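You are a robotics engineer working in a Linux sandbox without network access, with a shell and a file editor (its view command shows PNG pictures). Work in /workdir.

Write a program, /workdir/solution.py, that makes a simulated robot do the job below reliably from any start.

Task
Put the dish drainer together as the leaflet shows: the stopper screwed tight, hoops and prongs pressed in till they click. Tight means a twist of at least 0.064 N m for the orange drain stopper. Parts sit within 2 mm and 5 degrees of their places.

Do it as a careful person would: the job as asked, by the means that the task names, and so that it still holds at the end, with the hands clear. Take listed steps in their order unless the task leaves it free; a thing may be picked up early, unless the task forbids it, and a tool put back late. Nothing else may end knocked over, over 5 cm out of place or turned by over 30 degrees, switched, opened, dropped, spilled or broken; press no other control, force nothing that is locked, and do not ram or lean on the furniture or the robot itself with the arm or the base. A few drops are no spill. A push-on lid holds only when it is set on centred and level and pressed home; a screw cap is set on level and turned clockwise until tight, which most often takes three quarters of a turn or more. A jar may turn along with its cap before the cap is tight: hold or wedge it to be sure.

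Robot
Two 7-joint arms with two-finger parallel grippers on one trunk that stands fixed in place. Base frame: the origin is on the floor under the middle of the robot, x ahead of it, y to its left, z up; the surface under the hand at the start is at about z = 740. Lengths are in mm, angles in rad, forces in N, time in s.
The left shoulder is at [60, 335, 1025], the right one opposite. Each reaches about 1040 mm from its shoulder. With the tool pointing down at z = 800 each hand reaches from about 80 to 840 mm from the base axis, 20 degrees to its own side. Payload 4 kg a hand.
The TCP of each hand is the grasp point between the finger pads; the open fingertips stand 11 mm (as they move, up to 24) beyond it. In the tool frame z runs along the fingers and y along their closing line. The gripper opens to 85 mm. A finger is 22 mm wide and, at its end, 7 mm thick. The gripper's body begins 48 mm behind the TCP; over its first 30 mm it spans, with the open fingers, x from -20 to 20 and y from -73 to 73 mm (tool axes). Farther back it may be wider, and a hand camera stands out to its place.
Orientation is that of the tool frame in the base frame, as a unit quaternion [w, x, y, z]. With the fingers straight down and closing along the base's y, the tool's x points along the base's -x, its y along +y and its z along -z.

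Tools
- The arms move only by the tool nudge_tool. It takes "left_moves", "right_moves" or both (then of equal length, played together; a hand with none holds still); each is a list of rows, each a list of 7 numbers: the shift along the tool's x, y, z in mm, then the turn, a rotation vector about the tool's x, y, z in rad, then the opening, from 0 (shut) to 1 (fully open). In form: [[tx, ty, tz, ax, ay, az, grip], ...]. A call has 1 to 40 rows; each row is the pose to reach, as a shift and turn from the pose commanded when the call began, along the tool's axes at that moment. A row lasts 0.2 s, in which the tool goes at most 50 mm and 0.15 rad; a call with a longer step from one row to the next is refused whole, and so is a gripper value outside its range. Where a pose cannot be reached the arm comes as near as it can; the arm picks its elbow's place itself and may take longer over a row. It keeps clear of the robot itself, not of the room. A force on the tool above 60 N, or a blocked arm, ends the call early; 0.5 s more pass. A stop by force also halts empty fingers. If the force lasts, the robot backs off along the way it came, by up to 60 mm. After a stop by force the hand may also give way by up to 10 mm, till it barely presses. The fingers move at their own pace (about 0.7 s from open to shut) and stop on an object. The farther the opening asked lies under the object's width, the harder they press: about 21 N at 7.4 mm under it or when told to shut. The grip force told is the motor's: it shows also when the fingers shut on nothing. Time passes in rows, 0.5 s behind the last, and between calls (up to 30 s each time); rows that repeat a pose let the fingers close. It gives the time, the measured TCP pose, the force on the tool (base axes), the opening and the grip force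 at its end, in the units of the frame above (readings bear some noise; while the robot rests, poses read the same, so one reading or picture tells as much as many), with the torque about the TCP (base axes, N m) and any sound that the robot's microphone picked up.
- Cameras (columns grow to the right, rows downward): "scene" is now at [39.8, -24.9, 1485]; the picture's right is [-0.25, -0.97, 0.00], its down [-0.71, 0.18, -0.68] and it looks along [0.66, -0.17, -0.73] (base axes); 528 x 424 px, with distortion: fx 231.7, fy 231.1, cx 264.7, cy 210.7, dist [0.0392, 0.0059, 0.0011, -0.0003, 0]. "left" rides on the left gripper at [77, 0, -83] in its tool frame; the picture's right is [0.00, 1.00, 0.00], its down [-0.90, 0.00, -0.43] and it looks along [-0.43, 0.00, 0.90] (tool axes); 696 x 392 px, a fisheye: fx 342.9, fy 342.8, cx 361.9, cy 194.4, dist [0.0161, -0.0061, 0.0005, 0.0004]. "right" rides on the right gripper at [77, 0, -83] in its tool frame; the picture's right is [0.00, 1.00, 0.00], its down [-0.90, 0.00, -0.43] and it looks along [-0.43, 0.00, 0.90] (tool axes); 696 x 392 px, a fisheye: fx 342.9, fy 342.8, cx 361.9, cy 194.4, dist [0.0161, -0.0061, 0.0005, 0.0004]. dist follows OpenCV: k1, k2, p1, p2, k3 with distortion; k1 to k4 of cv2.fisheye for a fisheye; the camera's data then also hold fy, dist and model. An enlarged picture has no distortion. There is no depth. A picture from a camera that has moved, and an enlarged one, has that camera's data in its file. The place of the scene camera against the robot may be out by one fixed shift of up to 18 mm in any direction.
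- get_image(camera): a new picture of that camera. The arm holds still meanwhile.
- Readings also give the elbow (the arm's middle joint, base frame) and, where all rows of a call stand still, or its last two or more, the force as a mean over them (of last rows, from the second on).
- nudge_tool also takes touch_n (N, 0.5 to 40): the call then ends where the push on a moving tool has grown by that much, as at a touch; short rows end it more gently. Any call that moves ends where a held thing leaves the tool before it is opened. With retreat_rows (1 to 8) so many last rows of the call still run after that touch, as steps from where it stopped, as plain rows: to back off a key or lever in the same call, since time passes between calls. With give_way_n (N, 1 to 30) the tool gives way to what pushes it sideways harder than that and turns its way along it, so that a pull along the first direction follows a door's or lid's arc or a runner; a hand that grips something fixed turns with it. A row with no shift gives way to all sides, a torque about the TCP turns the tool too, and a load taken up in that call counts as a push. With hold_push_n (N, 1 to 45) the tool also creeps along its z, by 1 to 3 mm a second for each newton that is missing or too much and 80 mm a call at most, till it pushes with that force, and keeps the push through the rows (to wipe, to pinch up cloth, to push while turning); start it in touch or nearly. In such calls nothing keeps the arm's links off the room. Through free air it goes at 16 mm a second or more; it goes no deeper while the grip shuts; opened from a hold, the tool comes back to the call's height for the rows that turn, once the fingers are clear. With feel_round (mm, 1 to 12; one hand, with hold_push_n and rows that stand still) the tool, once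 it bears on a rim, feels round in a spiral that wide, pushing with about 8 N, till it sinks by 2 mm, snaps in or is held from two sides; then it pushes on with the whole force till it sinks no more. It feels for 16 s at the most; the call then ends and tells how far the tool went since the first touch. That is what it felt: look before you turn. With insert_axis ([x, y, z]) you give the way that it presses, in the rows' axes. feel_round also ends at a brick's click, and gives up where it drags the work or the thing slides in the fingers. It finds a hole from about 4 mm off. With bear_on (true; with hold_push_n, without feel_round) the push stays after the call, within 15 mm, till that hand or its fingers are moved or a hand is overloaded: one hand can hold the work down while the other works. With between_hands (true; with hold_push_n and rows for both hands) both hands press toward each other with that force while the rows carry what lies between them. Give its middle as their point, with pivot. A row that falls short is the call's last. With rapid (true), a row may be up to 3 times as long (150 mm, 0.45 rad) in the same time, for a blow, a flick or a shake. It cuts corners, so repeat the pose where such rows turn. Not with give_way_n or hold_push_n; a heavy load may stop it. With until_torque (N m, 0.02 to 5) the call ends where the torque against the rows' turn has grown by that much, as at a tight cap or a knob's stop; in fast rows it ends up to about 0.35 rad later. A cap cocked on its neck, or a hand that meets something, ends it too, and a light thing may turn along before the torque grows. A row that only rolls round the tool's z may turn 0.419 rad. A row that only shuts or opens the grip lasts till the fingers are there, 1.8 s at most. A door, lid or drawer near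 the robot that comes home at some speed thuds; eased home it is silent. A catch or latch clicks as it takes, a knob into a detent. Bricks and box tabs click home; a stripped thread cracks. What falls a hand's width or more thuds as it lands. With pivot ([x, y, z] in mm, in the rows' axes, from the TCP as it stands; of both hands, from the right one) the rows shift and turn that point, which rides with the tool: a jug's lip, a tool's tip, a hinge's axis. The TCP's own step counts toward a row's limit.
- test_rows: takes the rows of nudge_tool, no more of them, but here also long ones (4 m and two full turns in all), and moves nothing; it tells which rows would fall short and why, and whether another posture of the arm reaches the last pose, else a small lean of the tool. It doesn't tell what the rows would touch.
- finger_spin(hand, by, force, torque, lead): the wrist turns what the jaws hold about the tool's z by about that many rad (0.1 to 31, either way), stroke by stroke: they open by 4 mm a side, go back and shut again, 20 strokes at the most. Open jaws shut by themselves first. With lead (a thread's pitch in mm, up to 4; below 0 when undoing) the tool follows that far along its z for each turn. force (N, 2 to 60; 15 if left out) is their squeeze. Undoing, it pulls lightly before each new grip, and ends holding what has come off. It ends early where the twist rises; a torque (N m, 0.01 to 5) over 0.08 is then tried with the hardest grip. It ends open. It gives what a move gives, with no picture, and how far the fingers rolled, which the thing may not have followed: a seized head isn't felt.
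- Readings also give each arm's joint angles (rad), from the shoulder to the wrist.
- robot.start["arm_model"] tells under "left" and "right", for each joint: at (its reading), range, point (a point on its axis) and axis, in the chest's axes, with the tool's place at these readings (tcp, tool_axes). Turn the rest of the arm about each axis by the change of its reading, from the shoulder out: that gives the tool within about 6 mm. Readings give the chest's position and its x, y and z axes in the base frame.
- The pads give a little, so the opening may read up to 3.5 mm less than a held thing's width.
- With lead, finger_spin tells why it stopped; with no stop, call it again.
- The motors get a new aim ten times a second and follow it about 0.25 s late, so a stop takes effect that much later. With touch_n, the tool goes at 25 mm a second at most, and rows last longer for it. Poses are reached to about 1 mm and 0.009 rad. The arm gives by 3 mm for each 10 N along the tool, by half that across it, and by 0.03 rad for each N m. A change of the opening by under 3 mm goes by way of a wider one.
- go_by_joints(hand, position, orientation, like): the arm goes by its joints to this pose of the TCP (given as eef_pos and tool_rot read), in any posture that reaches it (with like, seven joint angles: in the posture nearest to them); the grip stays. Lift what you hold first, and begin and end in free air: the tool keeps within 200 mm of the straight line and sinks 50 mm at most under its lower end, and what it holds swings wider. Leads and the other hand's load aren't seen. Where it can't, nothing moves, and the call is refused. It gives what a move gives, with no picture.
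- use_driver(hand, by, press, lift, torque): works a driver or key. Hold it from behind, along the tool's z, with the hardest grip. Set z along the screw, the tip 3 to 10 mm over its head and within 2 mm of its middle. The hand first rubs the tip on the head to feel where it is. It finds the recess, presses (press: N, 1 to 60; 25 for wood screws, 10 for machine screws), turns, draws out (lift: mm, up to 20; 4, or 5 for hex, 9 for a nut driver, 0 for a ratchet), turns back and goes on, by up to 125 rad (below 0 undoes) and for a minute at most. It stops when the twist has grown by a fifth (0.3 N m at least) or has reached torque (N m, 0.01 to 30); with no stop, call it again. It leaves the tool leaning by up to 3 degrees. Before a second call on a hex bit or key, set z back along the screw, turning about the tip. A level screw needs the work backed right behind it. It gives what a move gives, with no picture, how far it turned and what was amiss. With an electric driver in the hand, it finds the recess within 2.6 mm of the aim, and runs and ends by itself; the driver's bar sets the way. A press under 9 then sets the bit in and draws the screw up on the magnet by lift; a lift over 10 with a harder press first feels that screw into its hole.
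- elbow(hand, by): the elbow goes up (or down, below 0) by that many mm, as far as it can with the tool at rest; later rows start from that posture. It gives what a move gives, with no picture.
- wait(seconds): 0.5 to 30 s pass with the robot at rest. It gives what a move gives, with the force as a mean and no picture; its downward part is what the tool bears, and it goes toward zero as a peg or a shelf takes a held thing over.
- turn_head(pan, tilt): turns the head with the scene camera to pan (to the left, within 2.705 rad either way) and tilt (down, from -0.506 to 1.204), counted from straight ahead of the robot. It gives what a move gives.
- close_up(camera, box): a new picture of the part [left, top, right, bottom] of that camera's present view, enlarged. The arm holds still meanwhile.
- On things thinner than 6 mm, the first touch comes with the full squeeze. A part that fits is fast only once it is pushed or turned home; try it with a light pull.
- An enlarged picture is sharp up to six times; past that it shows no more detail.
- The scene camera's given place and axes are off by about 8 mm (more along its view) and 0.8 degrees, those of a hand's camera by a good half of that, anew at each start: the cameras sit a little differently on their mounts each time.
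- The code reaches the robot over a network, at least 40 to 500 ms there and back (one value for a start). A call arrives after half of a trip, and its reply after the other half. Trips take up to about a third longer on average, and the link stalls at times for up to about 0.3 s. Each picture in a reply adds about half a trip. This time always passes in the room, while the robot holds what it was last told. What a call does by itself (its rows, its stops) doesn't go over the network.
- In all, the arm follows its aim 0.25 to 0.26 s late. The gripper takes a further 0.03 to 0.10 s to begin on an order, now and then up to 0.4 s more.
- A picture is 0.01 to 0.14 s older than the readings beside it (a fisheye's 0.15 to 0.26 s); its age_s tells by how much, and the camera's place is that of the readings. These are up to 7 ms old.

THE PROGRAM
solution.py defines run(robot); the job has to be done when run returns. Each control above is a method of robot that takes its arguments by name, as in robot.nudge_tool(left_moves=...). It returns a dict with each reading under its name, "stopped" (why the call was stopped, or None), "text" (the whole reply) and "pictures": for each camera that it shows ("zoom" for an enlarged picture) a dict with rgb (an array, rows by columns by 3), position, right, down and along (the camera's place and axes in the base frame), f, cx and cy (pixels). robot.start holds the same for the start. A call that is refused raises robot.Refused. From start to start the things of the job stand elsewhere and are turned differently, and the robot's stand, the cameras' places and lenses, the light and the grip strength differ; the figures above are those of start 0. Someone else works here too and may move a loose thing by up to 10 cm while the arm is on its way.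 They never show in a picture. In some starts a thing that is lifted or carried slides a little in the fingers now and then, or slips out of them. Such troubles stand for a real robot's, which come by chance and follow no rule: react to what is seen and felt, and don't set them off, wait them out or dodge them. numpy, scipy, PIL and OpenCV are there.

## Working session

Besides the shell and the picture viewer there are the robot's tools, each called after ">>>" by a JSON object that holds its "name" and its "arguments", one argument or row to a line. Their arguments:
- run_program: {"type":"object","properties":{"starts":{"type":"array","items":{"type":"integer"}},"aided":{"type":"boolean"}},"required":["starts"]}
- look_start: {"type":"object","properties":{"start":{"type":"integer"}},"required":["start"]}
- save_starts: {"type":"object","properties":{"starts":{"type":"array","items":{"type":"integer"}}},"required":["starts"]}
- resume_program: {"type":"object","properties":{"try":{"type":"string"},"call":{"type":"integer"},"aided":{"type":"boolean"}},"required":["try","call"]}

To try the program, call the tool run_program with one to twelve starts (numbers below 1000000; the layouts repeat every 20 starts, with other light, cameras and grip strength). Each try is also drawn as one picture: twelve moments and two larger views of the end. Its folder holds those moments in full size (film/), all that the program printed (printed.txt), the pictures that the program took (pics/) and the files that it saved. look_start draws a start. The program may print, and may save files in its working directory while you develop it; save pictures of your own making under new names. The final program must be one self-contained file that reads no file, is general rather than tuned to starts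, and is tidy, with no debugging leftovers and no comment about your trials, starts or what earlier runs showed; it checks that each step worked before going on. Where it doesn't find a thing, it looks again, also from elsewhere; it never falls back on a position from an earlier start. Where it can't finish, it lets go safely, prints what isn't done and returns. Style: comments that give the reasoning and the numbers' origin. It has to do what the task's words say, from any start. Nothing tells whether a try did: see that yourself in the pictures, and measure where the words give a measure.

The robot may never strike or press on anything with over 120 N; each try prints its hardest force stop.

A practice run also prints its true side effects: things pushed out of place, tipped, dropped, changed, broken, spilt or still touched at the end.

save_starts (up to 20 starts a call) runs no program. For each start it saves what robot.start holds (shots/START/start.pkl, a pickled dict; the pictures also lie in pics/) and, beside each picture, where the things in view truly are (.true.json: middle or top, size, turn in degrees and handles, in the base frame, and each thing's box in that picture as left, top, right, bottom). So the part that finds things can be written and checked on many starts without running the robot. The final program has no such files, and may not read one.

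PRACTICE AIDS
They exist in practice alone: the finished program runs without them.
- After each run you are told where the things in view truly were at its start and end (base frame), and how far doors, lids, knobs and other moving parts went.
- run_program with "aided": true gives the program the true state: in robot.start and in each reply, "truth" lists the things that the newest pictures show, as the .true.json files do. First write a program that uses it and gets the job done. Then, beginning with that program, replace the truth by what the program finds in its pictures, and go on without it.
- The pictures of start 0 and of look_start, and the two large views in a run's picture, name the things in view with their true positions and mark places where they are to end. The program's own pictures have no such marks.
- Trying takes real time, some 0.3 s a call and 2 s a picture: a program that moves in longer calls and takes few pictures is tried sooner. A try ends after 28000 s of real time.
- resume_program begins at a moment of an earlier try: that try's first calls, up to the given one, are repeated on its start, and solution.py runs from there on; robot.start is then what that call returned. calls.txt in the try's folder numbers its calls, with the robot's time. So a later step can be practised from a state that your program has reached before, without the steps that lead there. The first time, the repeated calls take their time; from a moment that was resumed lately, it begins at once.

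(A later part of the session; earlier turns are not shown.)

```bash
cd /workdir/dev; sed -n 1,400p p6_job.py
```

```text
# ---------------------------------------------------------------------------- the job

# Each part's place in the base's frame, in the leaflet's order.
STEPS = ([Thing(STOPPER, shift(*DRAIN, DRAIN_TOP - 11.6))]
         + [Thing(PRONG, shift(*p, FLOOR)) for p in PRONG_SOCKETS]
         + [Thing(HOOP, shift(x, -35, FLOOR) @ turn(Z * math.pi / 2)) for x, _ in HOOP_SOCKETS[::2]]
         + [Thing(HOLDER, shift(*SEAT, FLOOR)), Thing(DIVIDER, shift(*SEAT, FLOOR + 2.5))])
# How far above its place a part meets the mouth of what it goes into.
MOUTH = {STOPPER: 11.6, PRONG: PRONG_TOP - FLOOR, HOOP: HOOP_TOP - FLOOR,
         HOLDER: SEAT_TOP - FLOOR, DIVIDER: 72 - 2.5}
THREAD = 6.2            # the stopper rests on its thread this far above its place: three turns of 2 mm
TIGHT = 0.064           # N m, from the task
CLICKING = (PRONG, HOOP)
# The ways a stout part can be put down to be gripped anew, the one nearest to upright first.
RESTS = {STOPPER: (UPRIGHT, FLAT_ON, INVERTED), HOLDER: (UPRIGHT, ON_EDGE, FLAT_ON, INVERTED)}
LEFT_PARK = hand_pose((365, 590, 1120), (0, 0), math.pi)    # out of the right arm's way
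ALL_ROUND = (2.1, 0.0, -2.1)    # angles of the wrist's last joint, a third of a turn apart


class Surprise(Exception):
    """Things are not as the last look showed them."""


class Job:
    def __init__(self, robot):
        self.arm, self.left, self.scene = Arm(robot, 'right'), Arm(robot, 'left'), Scene()
        self.troubles = (Surprise, robot.Refused)
        self.held = None        # the part in the fingers, with its pose in the tool frame
        self.grasp = None       # how the fingers closed on it
        self.lost_at = None     # where the hand was when a part left it
        self.fumbled = False    # whether the last pick failed
        self.deliveries = 0     # how often the part has been brought to its place since it was picked
        self.calibrated = False
        self.random = np.random.default_rng(0)

    # ------------------------------------------------------------------ moving

    @property
    def load(self):
        return [apply(self.held.pose, self.held.model.corners)] if self.held else []

    @property
    def carried(self):
        return [Thing(self.held.model, self.arm.tool @ self.held.pose)] if self.held else []

    def check_grip(self):
        if self.held and self.arm.gap < (self.grasp.width + self.arm.opening) / 2:
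            name, self.held, self.lost_at = self.held.model.name, None, self.arm.tool[:3, 3]
            raise Surprise(f'the {name} has left the fingers')

    def move(self, *poses, **options):
        """A move through what should be free air."""
        stopped = self.arm.move(*poses, **options)
        self.check_grip()
        if stopped:
            raise Surprise(f'a move was stopped: {stopped}')

    def rise(self):
        """Straight up to the travel height; slowly at first, out of a stand or past a neighbour."""
        T = self.arm.tool
        height = self.scene.raised(T, self.load)[2, 3] - T[2, 3]
        if height > 3:
            steps = [h for h in (4, 10, 16, 22, 30, 45, 75, 105) if h < height] + [height]
            self.move(*[within_reach(up(h) @ T) for h in steps])

    def travel(self, T):
        """To the travel height over T."""
        arm = self.arm
        self.rise()
        goal = within_reach(self.scene.raised(T, self.load))
        self.move(*[within_reach(self.scene.raised(P, self.load)) for P in route(arm.tool, goal, arm.roll)])
        # The arm picks its own elbow's place; every plan here counts on the highest one.
        if np.abs(arm.joints - joints_for(goal)).max() > 0.5:
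            arm.call('elbow', hand='right', by=200)
            self.move(goal)

    def swing_left(self, T):
        """The left hand to T, through the free air over its side of the table."""
        left = self.left
        stopped = left.move(*map(mirrored, route(mirrored(left.tool), mirrored(T), left.roll)))
        if not stopped and np.abs(left.joints - joints_for(mirrored(T))).max() > 0.5:
            left.call('elbow', hand='left', by=200)
        return stopped

    def lower(self, T):
        """Down to T from above it, feeling for anything in the way."""
        height = self.arm.tool[2, 3] - T[2, 3]
        self.move(*[within_reach(up(h) @ T) for h in np.arange(0, max(height, 1), 25)[::-1]], touch_n=8)

    def views(self, points, distance, slant, rolls=ALL_ROUND, zoom=0):
        """Pictures of the places from all round, beginning at the side that the hand is on."""
        arm, shots = self.arm, []
        if not self.held:
            arm.opening = FULL_OPENING      # the fingers hide least when they are wide apart
        for roll in rolls[::-1] if arm.roll < 0 else rolls:
            left = list(points)
            while left:
                point = left.pop(np.argmin([np.linalg.norm(p - arm.tool[:3, 3]) for p in left]))
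                T = view_pose(self.scene, point, roll, slant, distance, self.load)
                if T is not None:
                    self.travel(T)
                    shots.append(arm.close_up(point + block(*[(-zoom, zoom)] * 3)) if zoom else arm.picture())
        return shots

    # ------------------------------------------------------------------ looking

    def base_guesses(self):
        """Where the base may be: where it was, then wherever a look over the table shows teal."""
        arm, scene, first = self.arm, self.scene, (480, -240)
        if self.calibrated:
            first = scene.base[:2, 3]
            yield scene.base
        for place in (first, first, (550, 50), (550, -520), (380, -240), (680, -240)):
            shots = self.views([np.r_[place, scene.table]], 480, 0.0, (2.3, -0.4))
            if shots:
                arm.tint = arm.tint if self.calibrated else tint_of(shots, scene.table)
                yield from base_candidates([s.corrected(arm.lens, arm.tint) for s in shots], scene.table)[:2]

    def find_base(self):
        """Look till the base is seen; returns the pictures that showed it."""
        for T in self.base_guesses():
            shots = self.measure_base(T)
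            if shots:
                return shots
        raise Surprise('the base is not to be seen')

    def measure_base(self, T):
        """Fit the base near T from close by; the first time, calibrate the camera on it."""
        arm, scene = self.arm, self.scene
        if self.calibrated:
            shots = self.views([T[:3, 3]], 300, 0.2, (np.clip(arm.roll, -2.3, 2.3),))
            if not shots:
                return []
            # This step's part may be in its socket already.
            T, share = fit_base(T, shots + [arm.close_up(apply(T, BASE.corners))], self.carried,
                                STEPS[:len(scene.fitted) + 1])
        else:
            shots = self.views([T[:3, 3]], 300, 0.3, (2.3, 1.15, 0.0, -1.15, -2.3))
            if len(shots) < 4:
                return []
            lens, T, shares = calibrate((base_candidates(shots, scene.table) + [T])[0], shots)
            share = shares.min()
            if share > BASE_SEEN:
                arm.lens, self.calibrated = lens, True
        if share <= BASE_SEEN:
            return []
        scene.base = T
        return [s.corrected(arm.lens, arm.tint) for s in shots]

    def survey(self, attempt):
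        """Find the loose parts: on both sides of the base, and wherever one was lost.

        Later attempts look from other sides, and farther afield."""
        scene = self.scene
        shots = self.find_base()
        middle = scene.base[:3, 3]
        places = [middle + (dx, dy, 0) for dx, dy in ((-90, 340), (-170, -170), (40, -280), (-130, -380))]
        if attempt > 2:
            places += [middle + (dx, dy, 0) for dx, dy in ((-200, -450), (120, -450), (-200, 0), (0, 520))]
        if scene.plan is not None:
            places.append(middle)
        if self.lost_at is not None:
            places.append(np.r_[self.lost_at[:2], scene.table])
        shots += self.views(places, 380, 0.25, np.add(ALL_ROUND, (0, 0.45, -0.45)[attempt % 3]))
        scene.plan, scene.obstacles, scene.loose, stands = Plan(shots, scene.base), [], [], []
        for board in BOARDS:
            T = scene.plan.find_board(board, scene.obstacles)
            if T is not None:
                scene.obstacles.append(Thing(board.model, T))
                stands += [Thing(model, T @ place) for model, place in board.places]
        stands.append(Thing(self.step.model, self.place))
        low, high = np.r_[150, middle[1] - 620, scene.table], middle + (260, 680, 115)
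        # What is found hides its own pixels from the later searches, so the plainest cases go first.
        for anywhere, model in itertools.product((False, True), (HOLDER, STOPPER, PRONG, DIVIDER, HOOP)):
            count, guesses = self.missing(model), [] if anywhere else [T for kind, T in stands if kind is model]
            if count and (anywhere or guesses):
                scene.loose += find_parts(model, count, shots, low, high, scene.parts(), scene.plan, guesses, anywhere)
        # Under a bright light most views burn a level face out, and would outvote the others.
        if self.lost_at is not None and self.missing(self.step.model):
            low, high = self.box_round(self.lost_at, 160)
            shots = least_burnt(shots, low, high)
            scene.loose += find_parts(self.step.model, 1, shots, low, high, scene.parts(), scene.plan, [])

    def missing(self, model):
        """How many parts of this kind are neither fitted nor seen."""
        return sum(step.model is model for step in STEPS) - sum(part.model is model for part in self.scene.parts())

    def box_round(self, point, half):
        """The lower and upper corner of the room that parts near the point may take up."""
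        return np.r_[point[:2] - half, self.scene.table], np.r_[point[:2] + half, self.scene.table + 115]

    def study(self, part):
        """The part as close, slanting views show it (None if it isn't there), and these views."""
        model, scene, centre = part.model, self.scene, middle_of(part)
        shots = self.views([centre], 250, 0.45, zoom=model.radius + 15)
        others = scene.parts(without=part)
        found = shots and find_parts(model, 1, shots, *self.box_round(centre, 70), others, scene.plan, [part.pose])
        scene.replace(part, *found)
        return (found + [None])[0], shots

    def track_base(self, shots, seated=False):
        """Fit the base anew, best at this step's socket: it slides easily."""
        scene, near = self.scene, self.step.pose[:3, 3]
        fitted = STEPS[:len(scene.fitted) + seated]
        others = [Thing(model, scene.base @ T) for model, T in fitted] + scene.loose + self.carried
        T, share = refine(BASE, scene.base, shots, (3, 3, 0.5, 0.003, 0.003, 0.02), (4, 2, 1.2, 0.8), others,
                          centre=near)
        if share < 0.6 and edges_in_view(BASE, scene.base, shots, others) < 100:
            return      # the camera of a hand that leans far looks past the base
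        if share < 0.6:
            T, share = max((T, share), fit_base(scene.base, shots, self.carried, fitted), key=lambda fit: fit[1])
        if share < BASE_SEEN:
            raise Surprise('the base is not where it was')
        scene.base = turn(Z * yaw_of(T))
        scene.base[:3, 3] = apply(T, near) - apply(scene.base, near)

    def track_held(self, shots):
        """Fit the part in the fingers.  The flat pads let it slide only in their plane, and a hoop
        roll about its wire.  One view tells a slide along its line of sight badly, above all for
        the small stopper, so a slide is believed only where it fits clearly better."""
        model, tool, gripped = self.held.model, shots[0].tool, inv(self.grasp.tool)
        pad = apply(self.grasp.tool, (0, 0, fingertip(self.grasp.width) - 10))
        rolling = 0.03 if model is HOOP else 0.01

        def fit(start, slide, reaches, doubt):
            T, share = refine(model, tool @ start, shots, (slide, 0.4, slide, rolling, 0.02, rolling),
                              reaches + (4, 2.5, 1.5, 1, 0.8), self.scene.parts(), tool, pad)
            return share - doubt, inv(tool) @ T

        fits = [fit(gripped, 1.2, (), 0), fit(gripped, 5 if model is STOPPER else 12, (9, 6), 0.07)]
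        # A slide by more than a slender part's thickness can lead the fit astray: start all round.
        if model in CLICKING and max(share for share, _ in fits) < 0.7:
            starts = [self.held.pose] + [shift(x, 0, z) @ gripped for x, z, _ in circle(9, n=8)]
            fits += [fit(start, 4, (5,), 0.22) for start in starts]
        self.held = Thing(model, max(fits, key=lambda fit: fit[0])[1])

    # ------------------------------------------------------------------ picking up

    @property
    def step(self):
        return STEPS[len(self.scene.fitted)]

    @property
    def place(self):
        return self.scene.base @ self.step.pose

    def offset(self, T):
        """The pose T of this step's part, in the frame of its place."""
        return inv(self.place) @ self.step.model.alike(T, self.place)

    def in_socket(self, T):
        off = self.offset(T)
        return (math.hypot(*off[:2, 3]) < 3 and off[2, 3] < MOUTH[self.step.model] - 2
                and angle(off[:3, 2], Z) < 0.25)

    def destinations(self, near):
        """Where this step's part may go, the best first: its place, else somewhere to be gripped
        anew.  Each is a function of the grasp and the tool's pose that gives a stop or None."""
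        model, scene = self.step.model, self.scene
        points = scene.points(without=near)
        places = turnings(model, up(THREAD * (model is STOPPER)) @ self.place)

        def to_place(grasp, now):
            if grasp.cost < (math.inf if model in RESTS else FIRM):
                return best_stop(scene, model, places, points, DROP_GAPS, grasp, now)
            return None

        yield to_place
        if model in VICE_HOLDS:
            yield partial(vice_stop, scene, model)
        for rest in RESTS.get(model, ()):
            halves = (0, math.pi) if abs(rest[2, 2]) < 0.5 else (0,)
            poses = [T @ turn(Z * half) for T in scene.bare_poses(near, rest) for half in halves if scene.handy(T)]
            yield partial(best_stop, scene, model, poses, points, DROP_GAPS)

    def take(self, attempt):
        """Pick up a part for this step.  One on the base is in the way, so it goes first; one
        that has fallen elsewhere goes last, when there is most room round it."""
        model, scene = self.step.model, self.scene

        def order(part):
            on_base = (np.abs(apply(inv(scene.base), middle_of(part))[:2]) < (170, 120)).all()
            return (not self.in_socket(part.pose), not on_base, not upright(part.pose),
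                    np.linalg.norm(middle_of(part) - SHOULDER))

        for part in sorted((part for part in scene.loose if part.model is model), key=order):
            shots = []
            if model not in CLICKING or not upright(part.pose) or self.in_socket(part.pose) or self.fumbled:
                part, shots = self.study(part)
            if part is None:
                continue
            # One that has just escaped the fingers is first moved, or it would do so again.
            if self.fumbled and not upright(part.pose) and self.drag(part):
                return
            for onward in (*self.destinations(part), None):
                plan = plan_pick(scene, part, onward, self.arm.tool)
                if plan:
                    self.fumbled = True     # till it is lifted
                    self.pick(part, *plan, shots)
                    return
            # Every fourth time such a part is passed over, so that it can't hold up the others.
            if attempt % 4 < 3 and self.drag(part):
                return
        raise Surprise(f'no {model.name} is seen where it can be gripped')

    def drag(self, part):
        """Bear lightly on the part with the shut fingers and draw it along; False if it can't be reached."""
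        arm, plan = self.arm, plan_drag(self.scene, part, self.random)
        if plan is None:
            return False
        T, stroke = plan
        self.rise()
        arm.opening, self.fumbled = 0, False
        self.travel(T)
        self.lower(up(10) @ T)
        arm.settle(up(10) @ T)
        arm.move(up(-5) @ T, step=1.5, touch_n=2)
        arm.play(arm.still(3) + rows_through(arm.tool, [shift(stroke) @ arm.tool], 0, 2.5), hold_push_n=3)
        self.rise()
        return True

    def pick(self, part, grasp, stop, shots):
        """Come down on the part, checking that it is still as the shots show it, and grip it."""
        arm, scene, model, T = self.arm, self.scene, part.model, stop.pose
        others = scene.parts(without=part) + [thing for thing in scene.obstacles if thing.model is LEFT_HAND]
        self.rise()
        arm.opening = stop.gap
        self.travel(T @ grasp.tool)
        # Look from the travel height, and again from just over the part if that is much lower.
        # One that wasn't studied must fit better: a hoop shifted along its bar still gets 0.6.
        top, least = apply(T, model.corners)[:, 2].max() - scene.table, 0.45 if shots else 0.66
        for again in range(1 + (top < scene.headroom - 50)):
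            if again:
                self.lower(scene.raised(T @ grasp.tool, height=top + 15))
            shots = shots + [arm.close_up(apply(T, model.corners))]
            fit, share = fit_part(model, T, shots[-1:], others)
            if share < least:
                raise Surprise(f'the {model.name} is not where it was')
            if not upright(T):      # a single view can't tell a tilt from a shift
                fit, _ = fit_part(model, T, shots, others)
            T = model.alike(fit, T)
        goal = T @ grasp.tool
        self.lower(up(12) @ goal)
        arm.settle(up(12) @ goal)
        # A slender part that lies flat is gripped as deep as may be: down to what it lies on.
        deeper = 6 * (model in VICE_HOLDS and grasp.cost >= FIRM)
        if arm.move(up(-deeper) @ goal, step=2.5, touch_n=4):
            arm.relax()
            if arm.tool[2, 3] > goal[2, 3] + 4:
                raise Surprise(f'the fingers met something over the {model.name}')
        self.grip(model, grasp, goal, stop.gap)
        scene.replace(part)
        self.deliveries = 0

    def grip(self, model, grasp, goal, gap):
        """Shut the fingers on a part that would sit as the grasp says with the tool at the goal."""
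        arm = self.arm
        off, points = inv(arm.tool) @ goal, apply(inv(grasp.tool), model.skin)
        # A hard squeeze shoots out what only the very tips of the pads can reach; 3 mm give 8 N.
        shallow = points[abs(points[:, 0]) < 11, 2].min() > fingertip(grasp.width) - 4
        arm.open_to(shallow * (grasp.width - 3))
        if not 0.7 * grasp.width + 0.3 * arm.opening - 0.5 < arm.gap < 1.1 * grasp.width + 3:
            arm.open_to(gap)
            raise Surprise(f'the fingers did not close on the {model.name}')
        # Closing has centred the part between the pads; along them it is where it was seen.
        self.held = Thing(model, shift(off[0, 3], 0, off[2, 3]) @ turn(Y * rotvec(off)) @ inv(grasp.tool))
        self.grasp = Grasp(inv(self.held.pose), arm.gap, grasp.cost)

    def release(self, gap):
        self.arm.relax()
        part, self.held = self.carried[0], None
        self.arm.open_to(gap)
        return part

    # ------------------------------------------------------------------ gripping anew

    def put_down(self, stop):
        arm = self.arm
        self.travel(stop.pose @ inv(self.held.pose))
        self.track_held([arm.picture()])
        goal = self.held.model.alike(stop.pose, self.carried[0].pose) @ inv(self.held.pose)
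        self.lower(up(BOARD + 6) @ goal)
        arm.move(up(-8) @ goal, step=1.5, touch_n=3)
        self.check_grip()
        self.scene.loose.append(self.release(stop.gap))
        self.rise()

    def lay_aside(self):
        """Put the part on the bare table leaning just as it does, to come to rest by itself.
        Chance helps to choose the place, so that a second time it lies differently."""
        part, grasp = self.carried[0], inv(self.held.pose)
        T = min(self.scene.bare_poses(part, part.pose),
                key=lambda T: self.scene.strain(T @ grasp) + self.random.uniform(0, 0.2))
        self.put_down(Stop(0, T, self.grasp.width + 10))

    def hand_over(self, stop):
        """Let the left hand hold the part upright while the right one takes it from above."""
        arm, left, scene, model = self.arm, self.left, self.scene, self.held.model
```

```bash
cd /workdir/dev; sed -n 400,700p p6_job.py; cat debug.py mode_survey.py rec.py t45.py t76.py
```

```text
        arm, left, scene, model = self.arm, self.left, self.scene, self.held.model
        self.travel(stop.pose @ inv(self.held.pose))
        self.track_held(arm.look(apply(self.carried[0].pose, model.corners)))
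        offer = stop.pose @ inv(self.held.pose)
        arm.settle(offer)
        hold, width = vice_hold(scene, model, offer)
        before = hold @ shift(0, 0, -100)
        left.opening = width + VICE_ROOM
        onward = next(self.destinations(self.carried[0]))
        scene.obstacles.append(Thing(LEFT_HAND, hold))
        try:
            if self.swing_left(before) or left.move(before, hold @ shift(0, 0, -50)) or left.move(hold, touch_n=8):
                raise Surprise('the left hand met something')
            left.open_to(0)
            if abs(left.gap - width) > 3:
                raise Surprise(f'the left hand did not close on the {model.name}')
            grasp, part = self.grasp, self.release(stop.gap)
            aside = offer @ shift(0, 0, -70)
            try:
                self.move(aside)
                scene.headroom = VICE[2] + 120
                self.take_from_vice(part, onward)
            except self.troubles:       # take it back as it was given
                arm.opening = stop.gap
                self.travel(aside)
                self.move(aside, offer)
                self.grip(model, grasp, offer, stop.gap)
                raise
        finally:
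            scene.headroom = TRAVEL
            scene.obstacles.pop()
            self.lost_at = self.lost_at if self.held else hold[:3, 3]
            left.open_to(width + VICE_ROOM)
            left.move(left.tool @ shift(0, 0, -80), step=20)
            self.swing_left(LEFT_PARK)

    def take_from_vice(self, part, onward):
        """The part may have turned between the hands, so it is first looked at from the right."""
        model, scene = part.model, self.scene
        shots = self.views([middle_of(part)], 260, 0.6, (-1.0, -2.4), zoom=model.radius + 15)
        if shots:
            T, _ = refine(model, part.pose, shots, (4, 4, 4, 0.1, 0.1, 0.1), (9, 6, 4, 2, 1.2), scene.obstacles[-1:])
            part = Thing(model, T)
        plan = plan_pick(scene, part, onward, self.arm.tool)
        if not plan:
            raise Surprise(f'the {model.name} cannot be brought to its place')
        self.pick(part, *plan, shots)

    # ------------------------------------------------------------------ putting in

    def deliver(self):
        """Bring the held part to its place and fasten it, or to where it can be gripped anew."""
        model = self.step.model
        self.arm.snaps = 0
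        self.deliveries += 1
        if self.deliveries > 2:     # it may not sit in the fingers as it seems to
            self.rise()
            return self.lay_aside()
        if self.in_socket(self.carried[0].pose) and (model in RESTS or self.grasp.cost < FIRM):
            return self.fasten(self.grasp.width + 4.4, found_there=True)
        self.rise()
        self.fumbled = False
        grasp = self.grasp._replace(tool=inv(self.held.pose))
        for detour, onward in enumerate(self.destinations(self.carried[0])):
            stop = onward(grasp, self.arm.tool)
            if stop and detour:
                return self.hand_over(stop) if model in VICE_HOLDS else self.put_down(stop)
            if stop:
                self.insert(stop.pose)
                return self.fasten(stop.gap)
        return self.lay_aside()

    def aim(self):
        """Look at the held part and its socket together; returns the tool's pose for its place."""
        model, scene = self.step.model, self.scene
        socket = apply(self.place, model.corners.clip(max=(99, 99, 0))) + Z * MOUTH[model]
        shots = self.arm.look(np.vstack([socket - 15, socket + 15, apply(self.carried[0].pose, model.corners)]))
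        self.track_held(shots)
        self.track_base(shots)
        place = self.place
        if model is DIVIDER:        # it goes by the holder, which has play in its seat
            seat = scene.base @ shift(*SEAT, FLOOR)
            holder, share = refine(HOLDER, seat, shots, (1, 1, 0.5, 0.005, 0.005, 0.015), (2, 1.2, 0.8), self.carried)
            if share > 0.4:
                place = holder @ inv(seat) @ place
        return model.alike(place, self.carried[0].pose) @ inv(self.held.pose)

    def insert(self, place):
        """Bring the part's foot into its socket; where it is stopped, feel round ever wider."""
        arm, model = self.arm, self.step.model
        # It is in once its foot is past the lead-in, and past the top of the holder's rails.
        mouth, depth = MOUTH[model], {STOPPER: 3.5, DIVIDER: 16}.get(model, 6)
        self.travel(place @ inv(self.held.pose))
        goal = self.aim()

        def entered():
            self.check_grip()
            return arm.snaps or arm.tool[2, 3] - goal[2, 3] < mouth - depth

        for spiral in (0, 3, 5, 7):
            self.lower(up(mouth + 14) @ goal)
            for _ in range(3):
                last, goal = goal, self.aim()
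                if model.apart(goal @ self.held.pose, last @ self.held.pose) < 2:
                    break
                arm.settle(up(mouth + 14) @ goal)
            arm.settle(up(mouth + 8) @ goal, 0.7)
            arm.move(up(mouth - depth - 8) @ goal, step=1.5, touch_n=4)
            # The stopper sinks so little that a slide in the fingers could pass for it.
            if model is STOPPER or (spiral and not entered()):
                arm.play(arm.still(2), hold_push_n=6, feel_round=spiral or 3, insert_axis=(-arm.tool[2, :3]).tolist())
            if entered():
                return
            arm.relax()
            self.move(up(10) @ arm.tool)
        self.grasp = self.grasp._replace(cost=math.inf)     # so that it is gripped anew
        raise Surprise(f'the {model.name} does not go in')

    def fasten(self, gap, found_there=False):
        """Press or screw the part home, let go and check that it is there."""
        arm, model = self.arm, self.step.model
        if model is STOPPER:
            self.screw(gap)
        else:
            height = self.offset(self.carried[0].pose)[2, 3]
            if height > 15:
                arm.move(up(10 - height) @ arm.tool, step=4, touch_n=6)
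            # The catches take some 16 N; at 26 N a part begins to slide in the fingers.
            for force in (20, 10) if model in CLICKING else (6,):
                if not arm.snaps:
                    arm.move(up(-22) @ arm.tool, step=1.5, touch_n=force)
                    self.check_grip()
            # A part must click, unless it was found in its catch already; then its height tells.
            allowed = 8 if model not in CLICKING else 2 if found_there else -math.inf
            if not arm.snaps and self.offset(self.carried[0].pose)[2, 3] > allowed:
                raise Surprise(f'the {model.name} does not go home')
            self.release(gap)
        self.rise()
        if not self.in_place(heard=model in CLICKING and arm.snaps):
            raise Surprise(f'the {model.name} is not in its place')
        self.scene.fitted.append(self.step)

    def in_place(self, heard):
        """Whether the pictures show the part within the task's 2 mm and 5 degrees of its place.

        After a click one look from above is enough; else it is looked at from all round."""
        model, scene = self.step.model, self.scene
        shots = [] if heard else self.views([apply(self.place, model.centre)], 250, 0.45, zoom=model.radius + 30)
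        shots = shots or self.arm.look(apply(self.place, model.corners))
        self.track_base(shots, seated=True)
        sigma = (1, 1, 1, 0.02, 0.02, 0.02) if heard else (2, 2, 3, 0.04, 0.04, 0.04)
        fit, share = refine(model, self.place, shots, sigma, (4, 2, 1.2, 0.8), scene.parts())
        off = self.offset(fit)
        return (share > 0.4 and np.linalg.norm(apply(off, model.centre) - model.centre) < 2 + heard
                and np.linalg.norm(rotvec(off)) < 5 * DEG)

    # ------------------------------------------------------------------ screwing

    def stroke(self, start, by, count):
        """Poses that turn the tool clockwise about the drain, as far as the arm can follow."""
        axis, arc = self.place, [start]
        while len(arc) <= count:
            T = axis @ turn(-Z * by * len(arc)) @ inv(axis) @ start
            if self.scene.strain(T) > 1 or abs(joints_for(T)[6] - roll_of(arc[-1])) > 1:
                break
            arc.append(T)
        return arc[1:]

    def regrip(self, height):
        """Grip the stopper, which is that far above its place, for the longest stroke."""
        arm, scene = self.arm, self.scene
        if angle(arm.tool[:3, 2], -Z) > 0.1:
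            self.rise()
        self.track_base(arm.look(apply(self.place, block((-40, 40), (-40, 40), (0,)))), seated=True)
        options = []
        for tilt in (0, 15, -15, 30, -30):
            # The pads cover the head, from 13.5 mm over the stopper's foot upward.
            tool = up(20.5) @ DOWN @ turn(Y * tilt * DEG) @ shift(0, 0, 7 - abs(tilt) / 8 - fingertip(25.5))
            for P in turnings(STOPPER, up(height) @ self.place):
                if scene.strain(P @ tool) < 1:
                    options.append((len(self.stroke(P @ tool, 0.3, 20)) - abs(tilt) / 10, P @ tool, tool))
            if options and max(option[0] for option in options) > 8:
                break
        if not options:
            raise Surprise('the drain is out of reach')
        _, goal, tool = max(options, key=lambda option: option[0])
        if arm.tool[2, 3] < goal[2, 3] + 15 and angle(goal[:3, 2], -Z) < 0.1:
            self.move(*route(arm.tool, goal, arm.roll))
        else:
            self.travel(goal)
            self.lower(goal)
        arm.settle(goal)
        self.grip(STOPPER, Grasp(tool, 25.5, 0.0), goal, arm.opening)

    def tighten(self):
        """Turn the stopper as far as this grip goes; returns whether it is tight.

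        The push keeps the base from turning along.  A brisk stroke may be stopped by a jolt, so
        a slow one has to meet the twist again, and a quarter more than the task asks for."""
        arm = self.arm
        for _ in range(6):
            arc = self.stroke(arm.tool, 0.135, 25)[:-4]     # the rest is kept for the slow stroke
            if not arc:
                break
            stopped = arm.play(rows_through(arm.tool, arc, 0), hold_push_n=6, until_torque=1.1 * TIGHT)
            self.check_grip()
            if stopped:
                rows = arm.still(3) + rows_through(arm.tool, self.stroke(arm.tool, 0.012, 30), 0)
                if arm.play(rows, hold_push_n=8, until_torque=1.25 * TIGHT):
                    self.check_grip()
                    return True
        return False

    def screw(self, gap):
        """Turn the stopper grip by grip till it is tight; its three turns take about five."""
        wide = 25.5 + 16
        for _ in range(12):
            height = np.clip(self.offset(self.release(gap).pose)[2, 3], 0, THREAD)
            if gap < wide:
                self.arm.open_to(wide)
            gap = wide
            self.regrip(height)
            if self.tighten():
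                self.release(wide)
                return
        self.release(wide)
        raise Surprise('the stopper does not get tight')

    # ------------------------------------------------------------------ the whole

    def install(self):
        """Do the next step, looking again after each surprise; returns whether it is done."""
        count, stale = len(self.scene.fitted), self.scene.plan is None
        for attempt in range(16):
            try:
                if stale:
                    self.look_again(attempt)
                stale = False
                if self.held is None:
                    self.take(attempt)
                if self.held:
                    self.deliver()
            except self.troubles as trouble:
                print(f'Looking again: {trouble}.')
                stale = True
            if len(self.scene.fitted) > count:
                self.lost_at = None
                return True
        return False

    def look_again(self, attempt):
        self.arm.relax()
        self.rise()
        if self.held:
            self.find_base()
        else:
            self.survey(attempt)

    def finish(self):
        """Set down whatever is still held, and lift the hand clear."""
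        self.arm.relax()
        if self.held:
            self.lay_aside()
        self.rise()
        self.move(within_reach(up(80) @ self.arm.tool))

    def work(self):
        self.swing_left(LEFT_PARK)
        # The order is the leaflet's, so a step that fails ends the work.
        for _ in STEPS:
            if not self.install():
                break


def run(robot):
    job = Job(robot)
    for stage in (job.work, job.finish):
        try:
            stage()
        except job.troubles as trouble:
            print(f'Stopped: {trouble}.')
    left = [step.model.name for step in STEPS[len(job.scene.fitted):]]
    print(f'Not done: {", ".join(left)}.' if left else 'The dish drainer is put together.')


# ======== dev only
import resource, pickle, time as _time, traceback, builtins
_LOG = open('log.txt', 'w')
_STATE = dict(t=0.0, pic=0, truth={}, rec=[], depth=0, calls=0)
def log(*a):
    builtins.print(f'[{_STATE["calls"]:4d} {_STATE["t"]:6.1f}]', *a, file=_LOG, flush=True)
def print(*a):
    log('PRINT', *a)
    if not str(a[0]).startswith('  '): builtins.print(f'[{_STATE["calls"]} {_STATE["t"]:.0f}s]', *a)
def _p(T, m=None):
    c = T[:3, 3] if m is None else apply(T, m.centre)
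    return f'{np.round(c, 1).tolist()} tilt {angle(T[:3, 2], Z if m else -Z) / DEG:.1f} yaw {(yaw_of(T) if m else yaw_of(inv(swing(-Z, T[:3, 2])) @ T @ DOWN)) / DEG:.1f}'
def read_pose(reply, side):
    w, x, y, z = reply[side + '_tool_rot']
    return pose(Rotation.from_quat([x, y, z, w]).as_matrix(), reply[side + '_eef_pos'])
def _truth(m, T):
    c = apply(T, m.centre); best = None
    for t in _STATE['truth']:
        if m.name in t['name'] and 'board' not in t['name'] and (best is None or np.linalg.norm(c - t['centre']) < np.linalg.norm(c - best['centre'])): best = t
    return '' if best is None else f' | err {np.round(c - best["centre"], 1).tolist()} true tilt {best.get("tilt")} yaw {best.get("yaw")}'
class _Proxy:
    def __init__(self, robot):
        self._r = robot; self.start = robot.start; self.Refused = robot.Refused
    def __getattr__(self, name):
        f = getattr(self._r, name)
        def g(**k):
            o = f(**k); _STATE['calls'] += 1
            if 'truth' in o and o.get('pictures'):
                _STATE['truth'] = o['truth'] or []; _STATE['rec'].append(dict(truth=_STATE['truth'], call=_STATE['calls']))
            for p in o.get('pictures', {}).values():
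                p['call'] = _STATE['calls']
            if 't' in o:
                _STATE['t'] = o['t']
            if 'right_eef_pos' in o and name != 'wait':
                sd = 'left' if 'left_moves' in k else 'right'
                opts = {a: b for a, b in k.items() if 'moves' not in a and a != 'insert_axis'}
                heard = [l for l in o['text'].split('\n') if l.startswith('heard') or l.startswith('felt') or 'short' in l]
                log('    ', name[:5], len(k.get(sd + '_moves', [])), opts or '', sd[0].upper(), _p(read_pose(o, sd)), 'F', o[sd + '_wrist_force'], 'gap', o[sd + '_finger_gap'], 'q', np.round(o[sd + '_joint angles'], 1).tolist(), (o['stopped'] or '').replace(' (right hand)', '').replace('; the commanded pose is now the measured one', '').replace('the force on the tool changed by as much as was asked', 'TOUCH')[:150], heard or '')
            return o
        return g
_shot_init = Shot.__init__
def _init(self, picture, gap, *a):
    _shot_init(self, picture, gap, *a); self.call = picture.get('call', 0)
Shot.__init__ = _init
_refine = refine
def refine(model, T, shots, sigma, reaches, others=(), axes=np.eye(4), centre=None):
    P, q = _refine(model, T, shots, sigma, reaches, others, axes, centre)
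    if not _STATE['depth']:
        log('  fit', model.name, 'pics', [s.call for s in shots], 'q %.2f' % q, 'moved %.1f' % np.linalg.norm(apply(P - T, model.corners), axis=1).max(), _p(P, model), _truth(model, P))
        _STATE['rec'].append(dict(model=model.name, T=T, P=P, q=q, sigma=sigma, reaches=reaches, axes=axes, centre=centre, others=[(m.name, U) for m, U in others],
                                  shots=[(s.call, s.gap, inv(s.given) @ s.frame, s.tint) for s in shots]))
    return P, q
_find_parts = find_parts
def find_parts(model, count, shots, low, high, known, plan, guesses, anywhere=True):
    _STATE['depth'] += 1; t = _time.process_time()
    F = _find_parts(model, count, shots, low, high, known, plan, guesses, anywhere); _STATE['depth'] -= 1
    if count: log('find' if anywhere else 'stands', model.name, len(F), 'of', count, 'pics', [s.call for s in shots][-3:], '%.1fs' % (_time.process_time() - t), 'rss', resource.getrusage(resource.RUSAGE_SELF).ru_maxrss // 1024)
    for f in F: log('     ', _p(f.pose, model), _truth(model, f.pose) if len(shots) < 4 else '')
    _STATE['rec'].append(dict(find=model.name, count=count, low=low, high=high, others=[(m.name, U) for m, U in known], found=[f.pose for f in F], anywhere=anywhere, guesses=guesses,
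                              shots=[(s.call, s.gap, inv(s.given) @ s.frame, s.tint) for s in shots]))
    return F
_calibrate = calibrate
def calibrate(T, shots):
    r = _calibrate(T, shots); log('calibrate', np.round(r[0][:3, 3], 1), np.round(rotvec(r[0]), 4), _p(r[1], BASE), np.round(r[2], 2), _truth(BASE, r[1])); return r
_plan_pick = plan_pick
def plan_pick(scene, part, onward, now):
    t = _time.process_time(); r = _plan_pick(scene, part, onward, now)
    log('plan', part.model.name, _p(part.pose, part.model), 'fish' if onward is None else getattr(onward, 'func', onward).__name__, '%.1fs' % (_time.process_time() - t), None if r is None else f'grasp {np.round(r[0].tool[:3, 3], 1).tolist()} tilt {angle(r[0].tool[:3, 2], -Z) / DEG:.0f} cost {r[0].cost:.2f} pick {r[1].cost:.2f} gap {r[1].gap}')
    return r
_plan_drag = plan_drag
def plan_drag(scene, part, random):
    t = _time.process_time(); r = _plan_drag(scene, part, random)
    log('plan drag', part.model.name, _p(part.pose, part.model), '%.1fs' % (_time.process_time() - t), None if r is None else (_p(r[0]), np.round(r[1]).tolist()))
    return r
for _n in ('survey', 'find_base', 'study', 'take', 'deliver', 'insert', 'fasten', 'put_down', 'screw', 'look_again', 'install', 'finish', 'regrip', 'in_place', 'hand_over', 'take_from_vice', 'drag', 'lay_aside'):
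    if hasattr(Job, _n):
        def _wrap(f, n):
            def g(self, *a, **k):
                log('==', n, self.step.model.name if len(self.scene.fitted) < 13 else ''); return f(self, *a, **k)
            return g
        setattr(Job, _n, _wrap(getattr(Job, _n), _n))
_track_held = Job.track_held
def _th(self, shots):
    _track_held(self, shots)
    self.gripped, self.width = inv(self.grasp.tool), self.grasp.width
    m = self.held.model; tool = shots[0].tool; c = apply(tool @ self.held.pose, m.centre)
    ts = [t for t in _STATE['truth'] if m.name in t['name'] and 'board' not in t['name']]
    t = min(ts, key=lambda t: np.linalg.norm(c - t['centre'])) if ts else None
    if t:
        e = apply(inv(tool), t['centre']); P = tool @ self.gripped
        log('  HELD', m.name, 'true-gripped', np.round(e - apply(self.gripped, m.centre), 1).tolist(), 'true-est', np.round(e - apply(self.held.pose, m.centre), 1).tolist(), 'tilt true', t.get('tilt'), 'gripped %.1f est %.1f' % (angle(P[:3, 2], Z) / DEG, angle((tool @ self.held.pose)[:3, 2], Z) / DEG))
    _STATE['rec'].append(dict(held=m.name, gripped=self.gripped, est=self.held.pose, width=self.width, true=t, others=[(k.name, U) for k, U in self.scene.parts()], shots=[(s.call, s.gap, inv(s.given) @ s.frame, s.tint) for s in shots]))
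Job.track_held = _th
_survey = Job.survey
def _sv(self, wide):
    _survey(self, wide); _STATE['rec'].append(dict(base=self.scene.base))
    for b in self.scene.obstacles: log('board', b.model.name, _p(b.pose, b.model))
Job.survey = _sv
_run = run
def run(robot):
    try: _run(_Proxy(robot))
    except Exception: log(traceback.format_exc()); builtins.print(traceback.format_exc()[-1500:])
    finally: pickle.dump(_STATE['rec'], open('rec.pkl', 'wb')); log('END')


def _work(self):
    left = read_pose(self.arm.reply, 'left')
    self.arm.call('nudge_tool', left_moves=rows_through(left, [pose(left[:3, :3], LEFT_PARK)], 1.0))
    self.survey(wide=False)
    _STATE['rec'].append(dict(base=self.scene.base))
Job.work = _work
def _find_parts(*a): return []
from lib import *
import json
from PIL import Image
MODELS={m.name:m for m in (STOPPER,PRONG,HOOP,HOLDER,DIVIDER,BASE,*[b.model for b in BOARDS])}
class Run:
    def __init__(s,name):
        s.dir=glob.glob(f'/workdir/runs/{name}*')[0]
        s.rec=pickle.load(open(s.dir+'/rec.pkl','rb'))
        calls=[int(l.split()[0]) for l in open(s.dir+'/calls.txt') if l.split()[3] in('get_image','close_up')]
        files=sorted((f for f in glob.glob(s.dir+'/pics/*.png') if not os.path.basename(f).startswith('000_')),key=lambda f:int(os.path.basename(f).split('_')[0]))
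        s.files=dict(zip(calls,files)); s.n=(len(calls),len(files))
    def picture(s,call):
        f=s.files[call]; d=json.load(open(f[:-4]+'.json')); d['rgb']=np.array(Image.open(f).convert('RGB')); return d
    def shot(s,spec):
        call,gap,lens,tint=spec; sh=Shot(s.picture(call),gap,lens,tint); sh.call=call; return sh
    def shots(s,r): return [s.shot(x) for x in r['shots']]
    def fits(s,model=None,call=None):
        return [r for r in s.rec if 'P' in r and (model is None or r['model']==model) and (call is None or call in [x[0] for x in r['shots']])]
    def finds(s,model=None): return [r for r in s.rec if 'find' in r and (model is None or r['find']==model)]
def others(r): return [Thing(MODELS[n],T) for n,T in r['others']]
def save(ims,cols,size,name='t'):
    fs=[]
    for i,im in enumerate(ims):
        cv2.imwrite(f'/tmp/m{i}.png',im); fs.append(f'/tmp/m{i}.png')
    os.system(f'python3 /workdir/dev/mont.py {cols} {size} '+' '.join(fs))
# whole-survey replay: python3 t45.py run[:call] ...
from rec import *
from multiprocessing import Pool
cv2.setNumThreads(1)
def surveys(R):
    out={}
    for r in R.finds():
        if len(r['shots'])>6: out.setdefault(r['shots'][-1][0],[]).append(r)
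    return out
def one(job):
    name,call=job
    R=Run(name); rs=surveys(R)[call]; r=rs[0]; S=R.shots(r)
    i=[k for k,x in enumerate(R.rec) if x is r][0]
    base=[x['base'] for x in R.rec[i:] if 'base' in x][0]
    TR={}
    for x in R.rec:
        if 'truth' in x and r['shots'][0][0]<=x['call']<=call:
            for t in x['truth']:
                if 'centre' in t:
                    l=TR.setdefault(t['name'],[])
                    if all(np.linalg.norm(np.array(t['centre'])-u['centre'])>8 for u in l): l.append(t)
    fitted=others(r); t0=time.time(); P=Plan(S,base); boards=[]; stands=[]; loose=[]
    for b in BOARDS:
        T=P.find_board(b,boards)
        if T is not None: boards.append(Thing(b.model,T)); stands+=[Thing(m,T@U) for m,U in b.places]
    line=f'{name[:3]}_{name[9:]}:{call} b{len(boards)}'; del DBG[:]
    total={m:sum(s.model is m for s in STEPS)-sum(f.model is m for f in fitted) for m in (HOLDER,STOPPER,PRONG,DIVIDER,HOOP)}
    for anywhere,model in itertools.product((False,True),total):
        count=total[model]-sum(p.model is model for p in loose)
        g=[] if anywhere else [T for k,T in stands if k is model]
        if count and (anywhere or g): loose+=find_parts(model,count,S,r['low'],r['high'],fitted+loose,P,g,anywhere)
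    for model,count in total.items():
        if not count: continue
        F=[p for p in loose if p.model is model]
        tr=[t for k,l in TR.items() if model.name in k and 'board' not in k for t in l]
        errs=[]
        for f in F:
            c=apply(f.pose,model.centre); t=min(tr,key=lambda t:np.linalg.norm(c-t['centre']))
            errs.append((np.linalg.norm(c-t['centre']),abs(angle(f.pose[:3,2],Z)/DEG-t['tilt'])))
        e=np.array(errs).reshape(-1,2); bad=len(F)<count or e[:,0].max()>4 or e[:,1].max()>6
        q=[d[3:5] for d in DBG if d[1] and any(d[2] is f.pose for f in F)]
        if bad or (q and model not in SELF_STANDING):
            line+=f' | {"**" if bad else ""}{model.name[:4]} {len(F)}/{count} {e[:,0].max() if len(e) else 0:.1f}mm {e[:,1].max() if len(e) else 0:.0f}d '+' '.join('%.2f/%.2f'%x for x in q)
    return line+f' {time.time()-t0:.0f}s'
if __name__=='__main__':
    jobs=[]
    for a in sys.argv[1:]:
        n,*calls=a.split(':')
        for d in sorted(glob.glob(f'/workdir/runs/{n}')):
            d=os.path.basename(d)
            if not os.path.exists(f'/workdir/runs/{d}/rec.pkl'): continue
            jobs+=[(d,c) for c in surveys(Run(d)) if not calls or str(c) in calls]
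    with Pool(2) as p:
        for l in p.imap(one,jobs): print(l,flush=True)
from rec import *
for n in ('022_start224','021_start88','021_start84','022_start221','022_start228','022_start233','021_start87'):
    R=Run(n); out={0:[],1:[]}
    for c in list(R.files)[:90]:
        p=R.picture(c); s=Shot(p,85); z=s.fisheye is None
        g=s.rgb.astype(float); lum=g@[.299,.587,.114]
        im,ok=s.plan_view(s.rgb,(560 if '4' in n[-1] else 300,-700),(300,900),740,6.0)
        out[int(z)].append((lum.mean(),np.median(lum),((lum/255)**2.2).mean()**(1/2.2)*255,(im[ok][:,0]>=250).mean() if ok.sum()>30 else np.nan,s.width,s.height))
    for z in (0,1):
        a=np.array(out[z]); print(n,'zoom' if z else 'whole',len(a),'mean %.0f±%.0f median %.0f±%.0f lin %.0f±%.0f'%tuple(np.c_[a.mean(0),a.std(0)][:3].ravel()),'burnt %.2f max %.2f'%(np.nanmean(a[:,3]),np.nanmax(a[:,3])),a[-1,4:])
```

```bash
cd /workdir/dev; cat p4_arm.py
```

```text
# ---------------------------------------------------------------------------- the arm
# Link lengths and joint ranges are those of the right arm's arm_model, less a margin.

SHOULDER = np.array([60.0, -335.0, 1025.0])
UPPER_ARM, FOREARM, HAND = 420.8, 314.4, 309.5
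REACH = 723.0           # from the shoulder to the wrist, with the elbow still bent by 0.35
JOINT_LOW = np.array([-2.0, 0.1, -2.9, 0.35, -2.6, 0.2, -2.85])
JOINT_HIGH = np.array([2.0, 2.1, 2.9, 2.4, 2.6, 1.95, 2.85])
DOWN = turn(Y * math.pi)
GIVE = np.array([0.15, 0.15, 0.3])      # mm per N, along the tool's axes
ROW_SHIFT, ROW_TURN = 45.0, 0.14      # a row may have 50 mm and 0.15 rad


def joints_for(T):
    """The joint angles that put the tool at T with the elbow up, or None if the arm is too short."""
    def frame(R, about_z, about_y):
        return R @ (turn(Z * about_z) @ turn(Y * about_y))[:3, :3]

    def polar(v):
        return math.atan2(v[1], v[0]), math.acos(np.clip(v[2], -1, 1))

    wrist = T[:3, 3] - HAND * T[:3, 2] - SHOULDER
    span = np.linalg.norm(wrist)
    if not UPPER_ARM - FOREARM < span < UPPER_ARM + FOREARM:
        return None
    u = wrist / span
    up = unit(Z - u * u[2])
    along = (UPPER_ARM ** 2 - FOREARM ** 2 + span ** 2) / (2 * span)
    elbow = along * u + math.sqrt(UPPER_ARM ** 2 - along ** 2) * up
    q1, q2 = polar(elbow / UPPER_ARM)
    R = frame(np.eye(3), q1, q2)
    q3, q4 = polar(R.T @ unit(wrist - elbow))
    R = frame(R, q3, q4)
    q5, q6 = polar(R.T @ T[:3, 2])
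    q7, _ = polar(-frame(R, q5, q6).T @ T[:3, 0])
    return np.array([q1, q2, -q3, q4, -q5, q6, -q7])


def reachable(T):
    q = joints_for(T)
    return q is not None and (q >= JOINT_LOW).all() and (q <= JOINT_HIGH).all()


def within_reach(T):
    """T, shifted level till the arm is neither stretched out nor folded up.

    With the wrist too near, the upper arm stands upright and joints 1 and 3 wind up."""
    wrist = T[:3, 3] - HAND * T[:3, 2] - SHOULDER
    out = math.hypot(*wrist[:2])
    allowed = np.clip(out, max(285, 170 + 0.57 * wrist[2]), math.sqrt(max(REACH ** 2 - wrist[2] ** 2, 0)))
    return shift((allowed - out) * unit(wrist * (1, 1, 0))) @ T


def hand_pose(position, lean, yaw):
    """Fingers down and turned by yaw (0: camera toward the robot); the wrist leans to (x, y)."""
    return shift(position) @ turn((-lean[1], lean[0], 0)) @ turn(Z * yaw) @ DOWN


def lean_of(T):
    return np.cross(rotvec(swing(-Z, T[:3, 2])), Z)[:2]


def mirrored(T):
    """The left arm is the right one's mirror image, so its moves are planned in the mirror."""
    return T * np.outer((1, -1, 1, 1), (1, -1, 1, 1))


def wrapped(a):
    return (a + math.pi) % (2 * math.pi) - math.pi


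def roll_of(T):
    """The angle of the wrist's last joint."""
    return joints_for(within_reach(T))[6]


def route(A, B, roll):
    """Poses from A to B.  The last joint, now at `roll`, turns evenly and so stays off its stops."""
    first, last = roll + wrapped(roll_of(A) - roll), roll_of(B)
    way, leaning = B[:3, 3] - A[:3, 3], lean_of(B) - lean_of(A)
    n = int(max(np.linalg.norm(way) / 36, (abs(last - first) + np.linalg.norm(leaning)) / 0.125)) + 1
    path = []
    for s in np.arange(1, n) / n:
        T = within_reach(hand_pose(A[:3, 3] + s * way, lean_of(A) + s * leaning, 0))
        path.append(T @ turn(Z * (roll_of(T) - first - s * (last - first))))
    return path + [B]


def rows_through(start, poses, grip, shift_limit=ROW_SHIFT, turn_limit=ROW_TURN):
    """Rows of nudge_tool for straight moves from start through the poses."""
    rows, last = [], start
    for T in poses:
        step = inv(last) @ T
        by, about = step[:3, 3], rotvec(step)
        n = int(max(np.linalg.norm(by) / shift_limit, np.linalg.norm(about) / turn_limit)) + 1
        for s in np.arange(1, n + 1) / n:
            M = inv(start) @ last @ shift(s * by) @ turn(s * about)
            rows.append([*map(float, M[:3, 3]), *map(float, rotvec(M)), float(grip)])
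        last = T
    return rows


class Arm:
    """One arm, with its camera."""

    def __init__(self, robot, side):
        self.robot, self.side, self.reply = robot, side, robot.start
        self.opening = FULL_OPENING
        self.bias = np.eye(4)       # from the TCP's reading to the place that the camera's data give
        self.lens, self.tint = np.eye(4), 1.0
        self.optics = Shot(robot.start['pictures'][side], FULL_OPENING)
        self.snaps = 0
        self.at_rest = True

    def call(self, control, **arguments):
        self.reply, self.at_rest = getattr(self.robot, control)(**arguments), control == 'wait'
        self.snaps += sum(line.count('snap') + line.count('click')
                          for line in self.reply['text'].split('\n') if line.startswith('heard'))
        return self.reply['stopped']

    @property
    def reading(self):
        w, x, y, z = self.reply[self.side + '_tool_rot']
        return pose(Rotation.from_quat([x, y, z, w]).as_matrix(), self.reply[self.side + '_eef_pos'])

    @property
    def tool(self):
        return self.reading @ self.bias

    @property
    def gap(self):
        return self.reply[self.side + '_finger_gap']

    @property
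    def force(self):
        return np.array(self.reply[self.side + '_wrist_force'], float)

    @property
    def joints(self):
        return np.array(self.reply[self.side + '_joint angles'], float)

    @property
    def roll(self):
        return self.joints[6]

    def play(self, rows, **options):
        return self.call('nudge_tool', **{self.side + '_moves': rows}, **options)

    def still(self, count):
        return [[0.0] * 6 + [self.opening / FULL_OPENING]] * count

    def move(self, *poses, step=ROW_SHIFT, **options):
        """Straight through the poses; returns why the move was stopped, or None."""
        poses = list(poses)
        while poses:
            # One call takes 40 rows; under half a turn its rotation vectors stay unambiguous.
            start, count = self.tool, 1
            while (count < len(poses) and np.linalg.norm(rotvec(inv(start) @ poses[count])) < 2.9
                   and len(rows_through(start, poses[:count + 1], 0, step)) < 39):
                count += 1
            rows = rows_through(start, poses[:count], self.opening / FULL_OPENING, step)
            poses = poses[count - (len(rows) > 39):]
            stopped = self.play(rows[:39] + rows[:39][-1:], **options)
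            if stopped:
                return stopped
        return None

    def miss(self, T):
        """How far the tool is from T, in mm; height counts half, and 0.016 rad count as 1 mm."""
        off = (self.tool - T)[:3, 3] * (1, 1, 0.5)
        return max(np.linalg.norm(off), 60 * np.linalg.norm(rotvec(inv(self.tool) @ T)))

    def settle(self, T, within=1.0):
        """The joints stick and slip by about 1 mm, so the aim is repeated till it is met."""
        for _ in range(3):
            if self.miss(T) > within:
                self.move(T, touch_n=8)

    def relax(self):
        """Give way to what presses on the tool, so that the arm doesn't spring when it lets go."""
        for _ in range(3):
            if np.linalg.norm(self.force) > 3:
                T = self.tool
                self.move(T @ shift(GIVE * (T[:3, :3].T @ self.force)))

    def open_to(self, gap):
        self.opening = float(np.clip(gap, 0, FULL_OPENING))
        self.play(self.still(2))

    def rest(self):
        """A picture is up to 0.26 s older than its readings, so the arm must have come to rest."""
        if not self.at_rest:
            self.call('wait', seconds=0.5)

    def shot(self, picture):
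        shot = Shot(picture, self.gap, self.lens, self.tint)
        self.bias = inv(self.reading) @ shot.tool
        return shot

    def picture(self):
        self.rest()
        return self.shot(self.robot.get_image(camera=self.side)['pictures'][self.side])

    def close_up(self, points, least=120):
        """An enlarged square picture that holds the points, at least `least` pixels of the view."""
        self.rest()
        uv = self.optics.pixels(apply(inv(self.tool @ MOUNT @ self.lens), points))
        size = np.array([self.optics.width, self.optics.height])
        side = int(np.clip(np.ptp(uv, axis=0).max() + 24, least, size.min()))
        corner = np.clip((uv.min(0) + uv.max(0) - side) / 2, 0, size - side).astype(int).tolist()
        reply = self.robot.close_up(camera=self.side, box=corner + [c + side for c in corner])
        return self.shot(reply['pictures']['zoom'])

    def look(self, points):
        """The whole view, and a close-up of the points."""
        return [self.picture(), self.close_up(points)]
```

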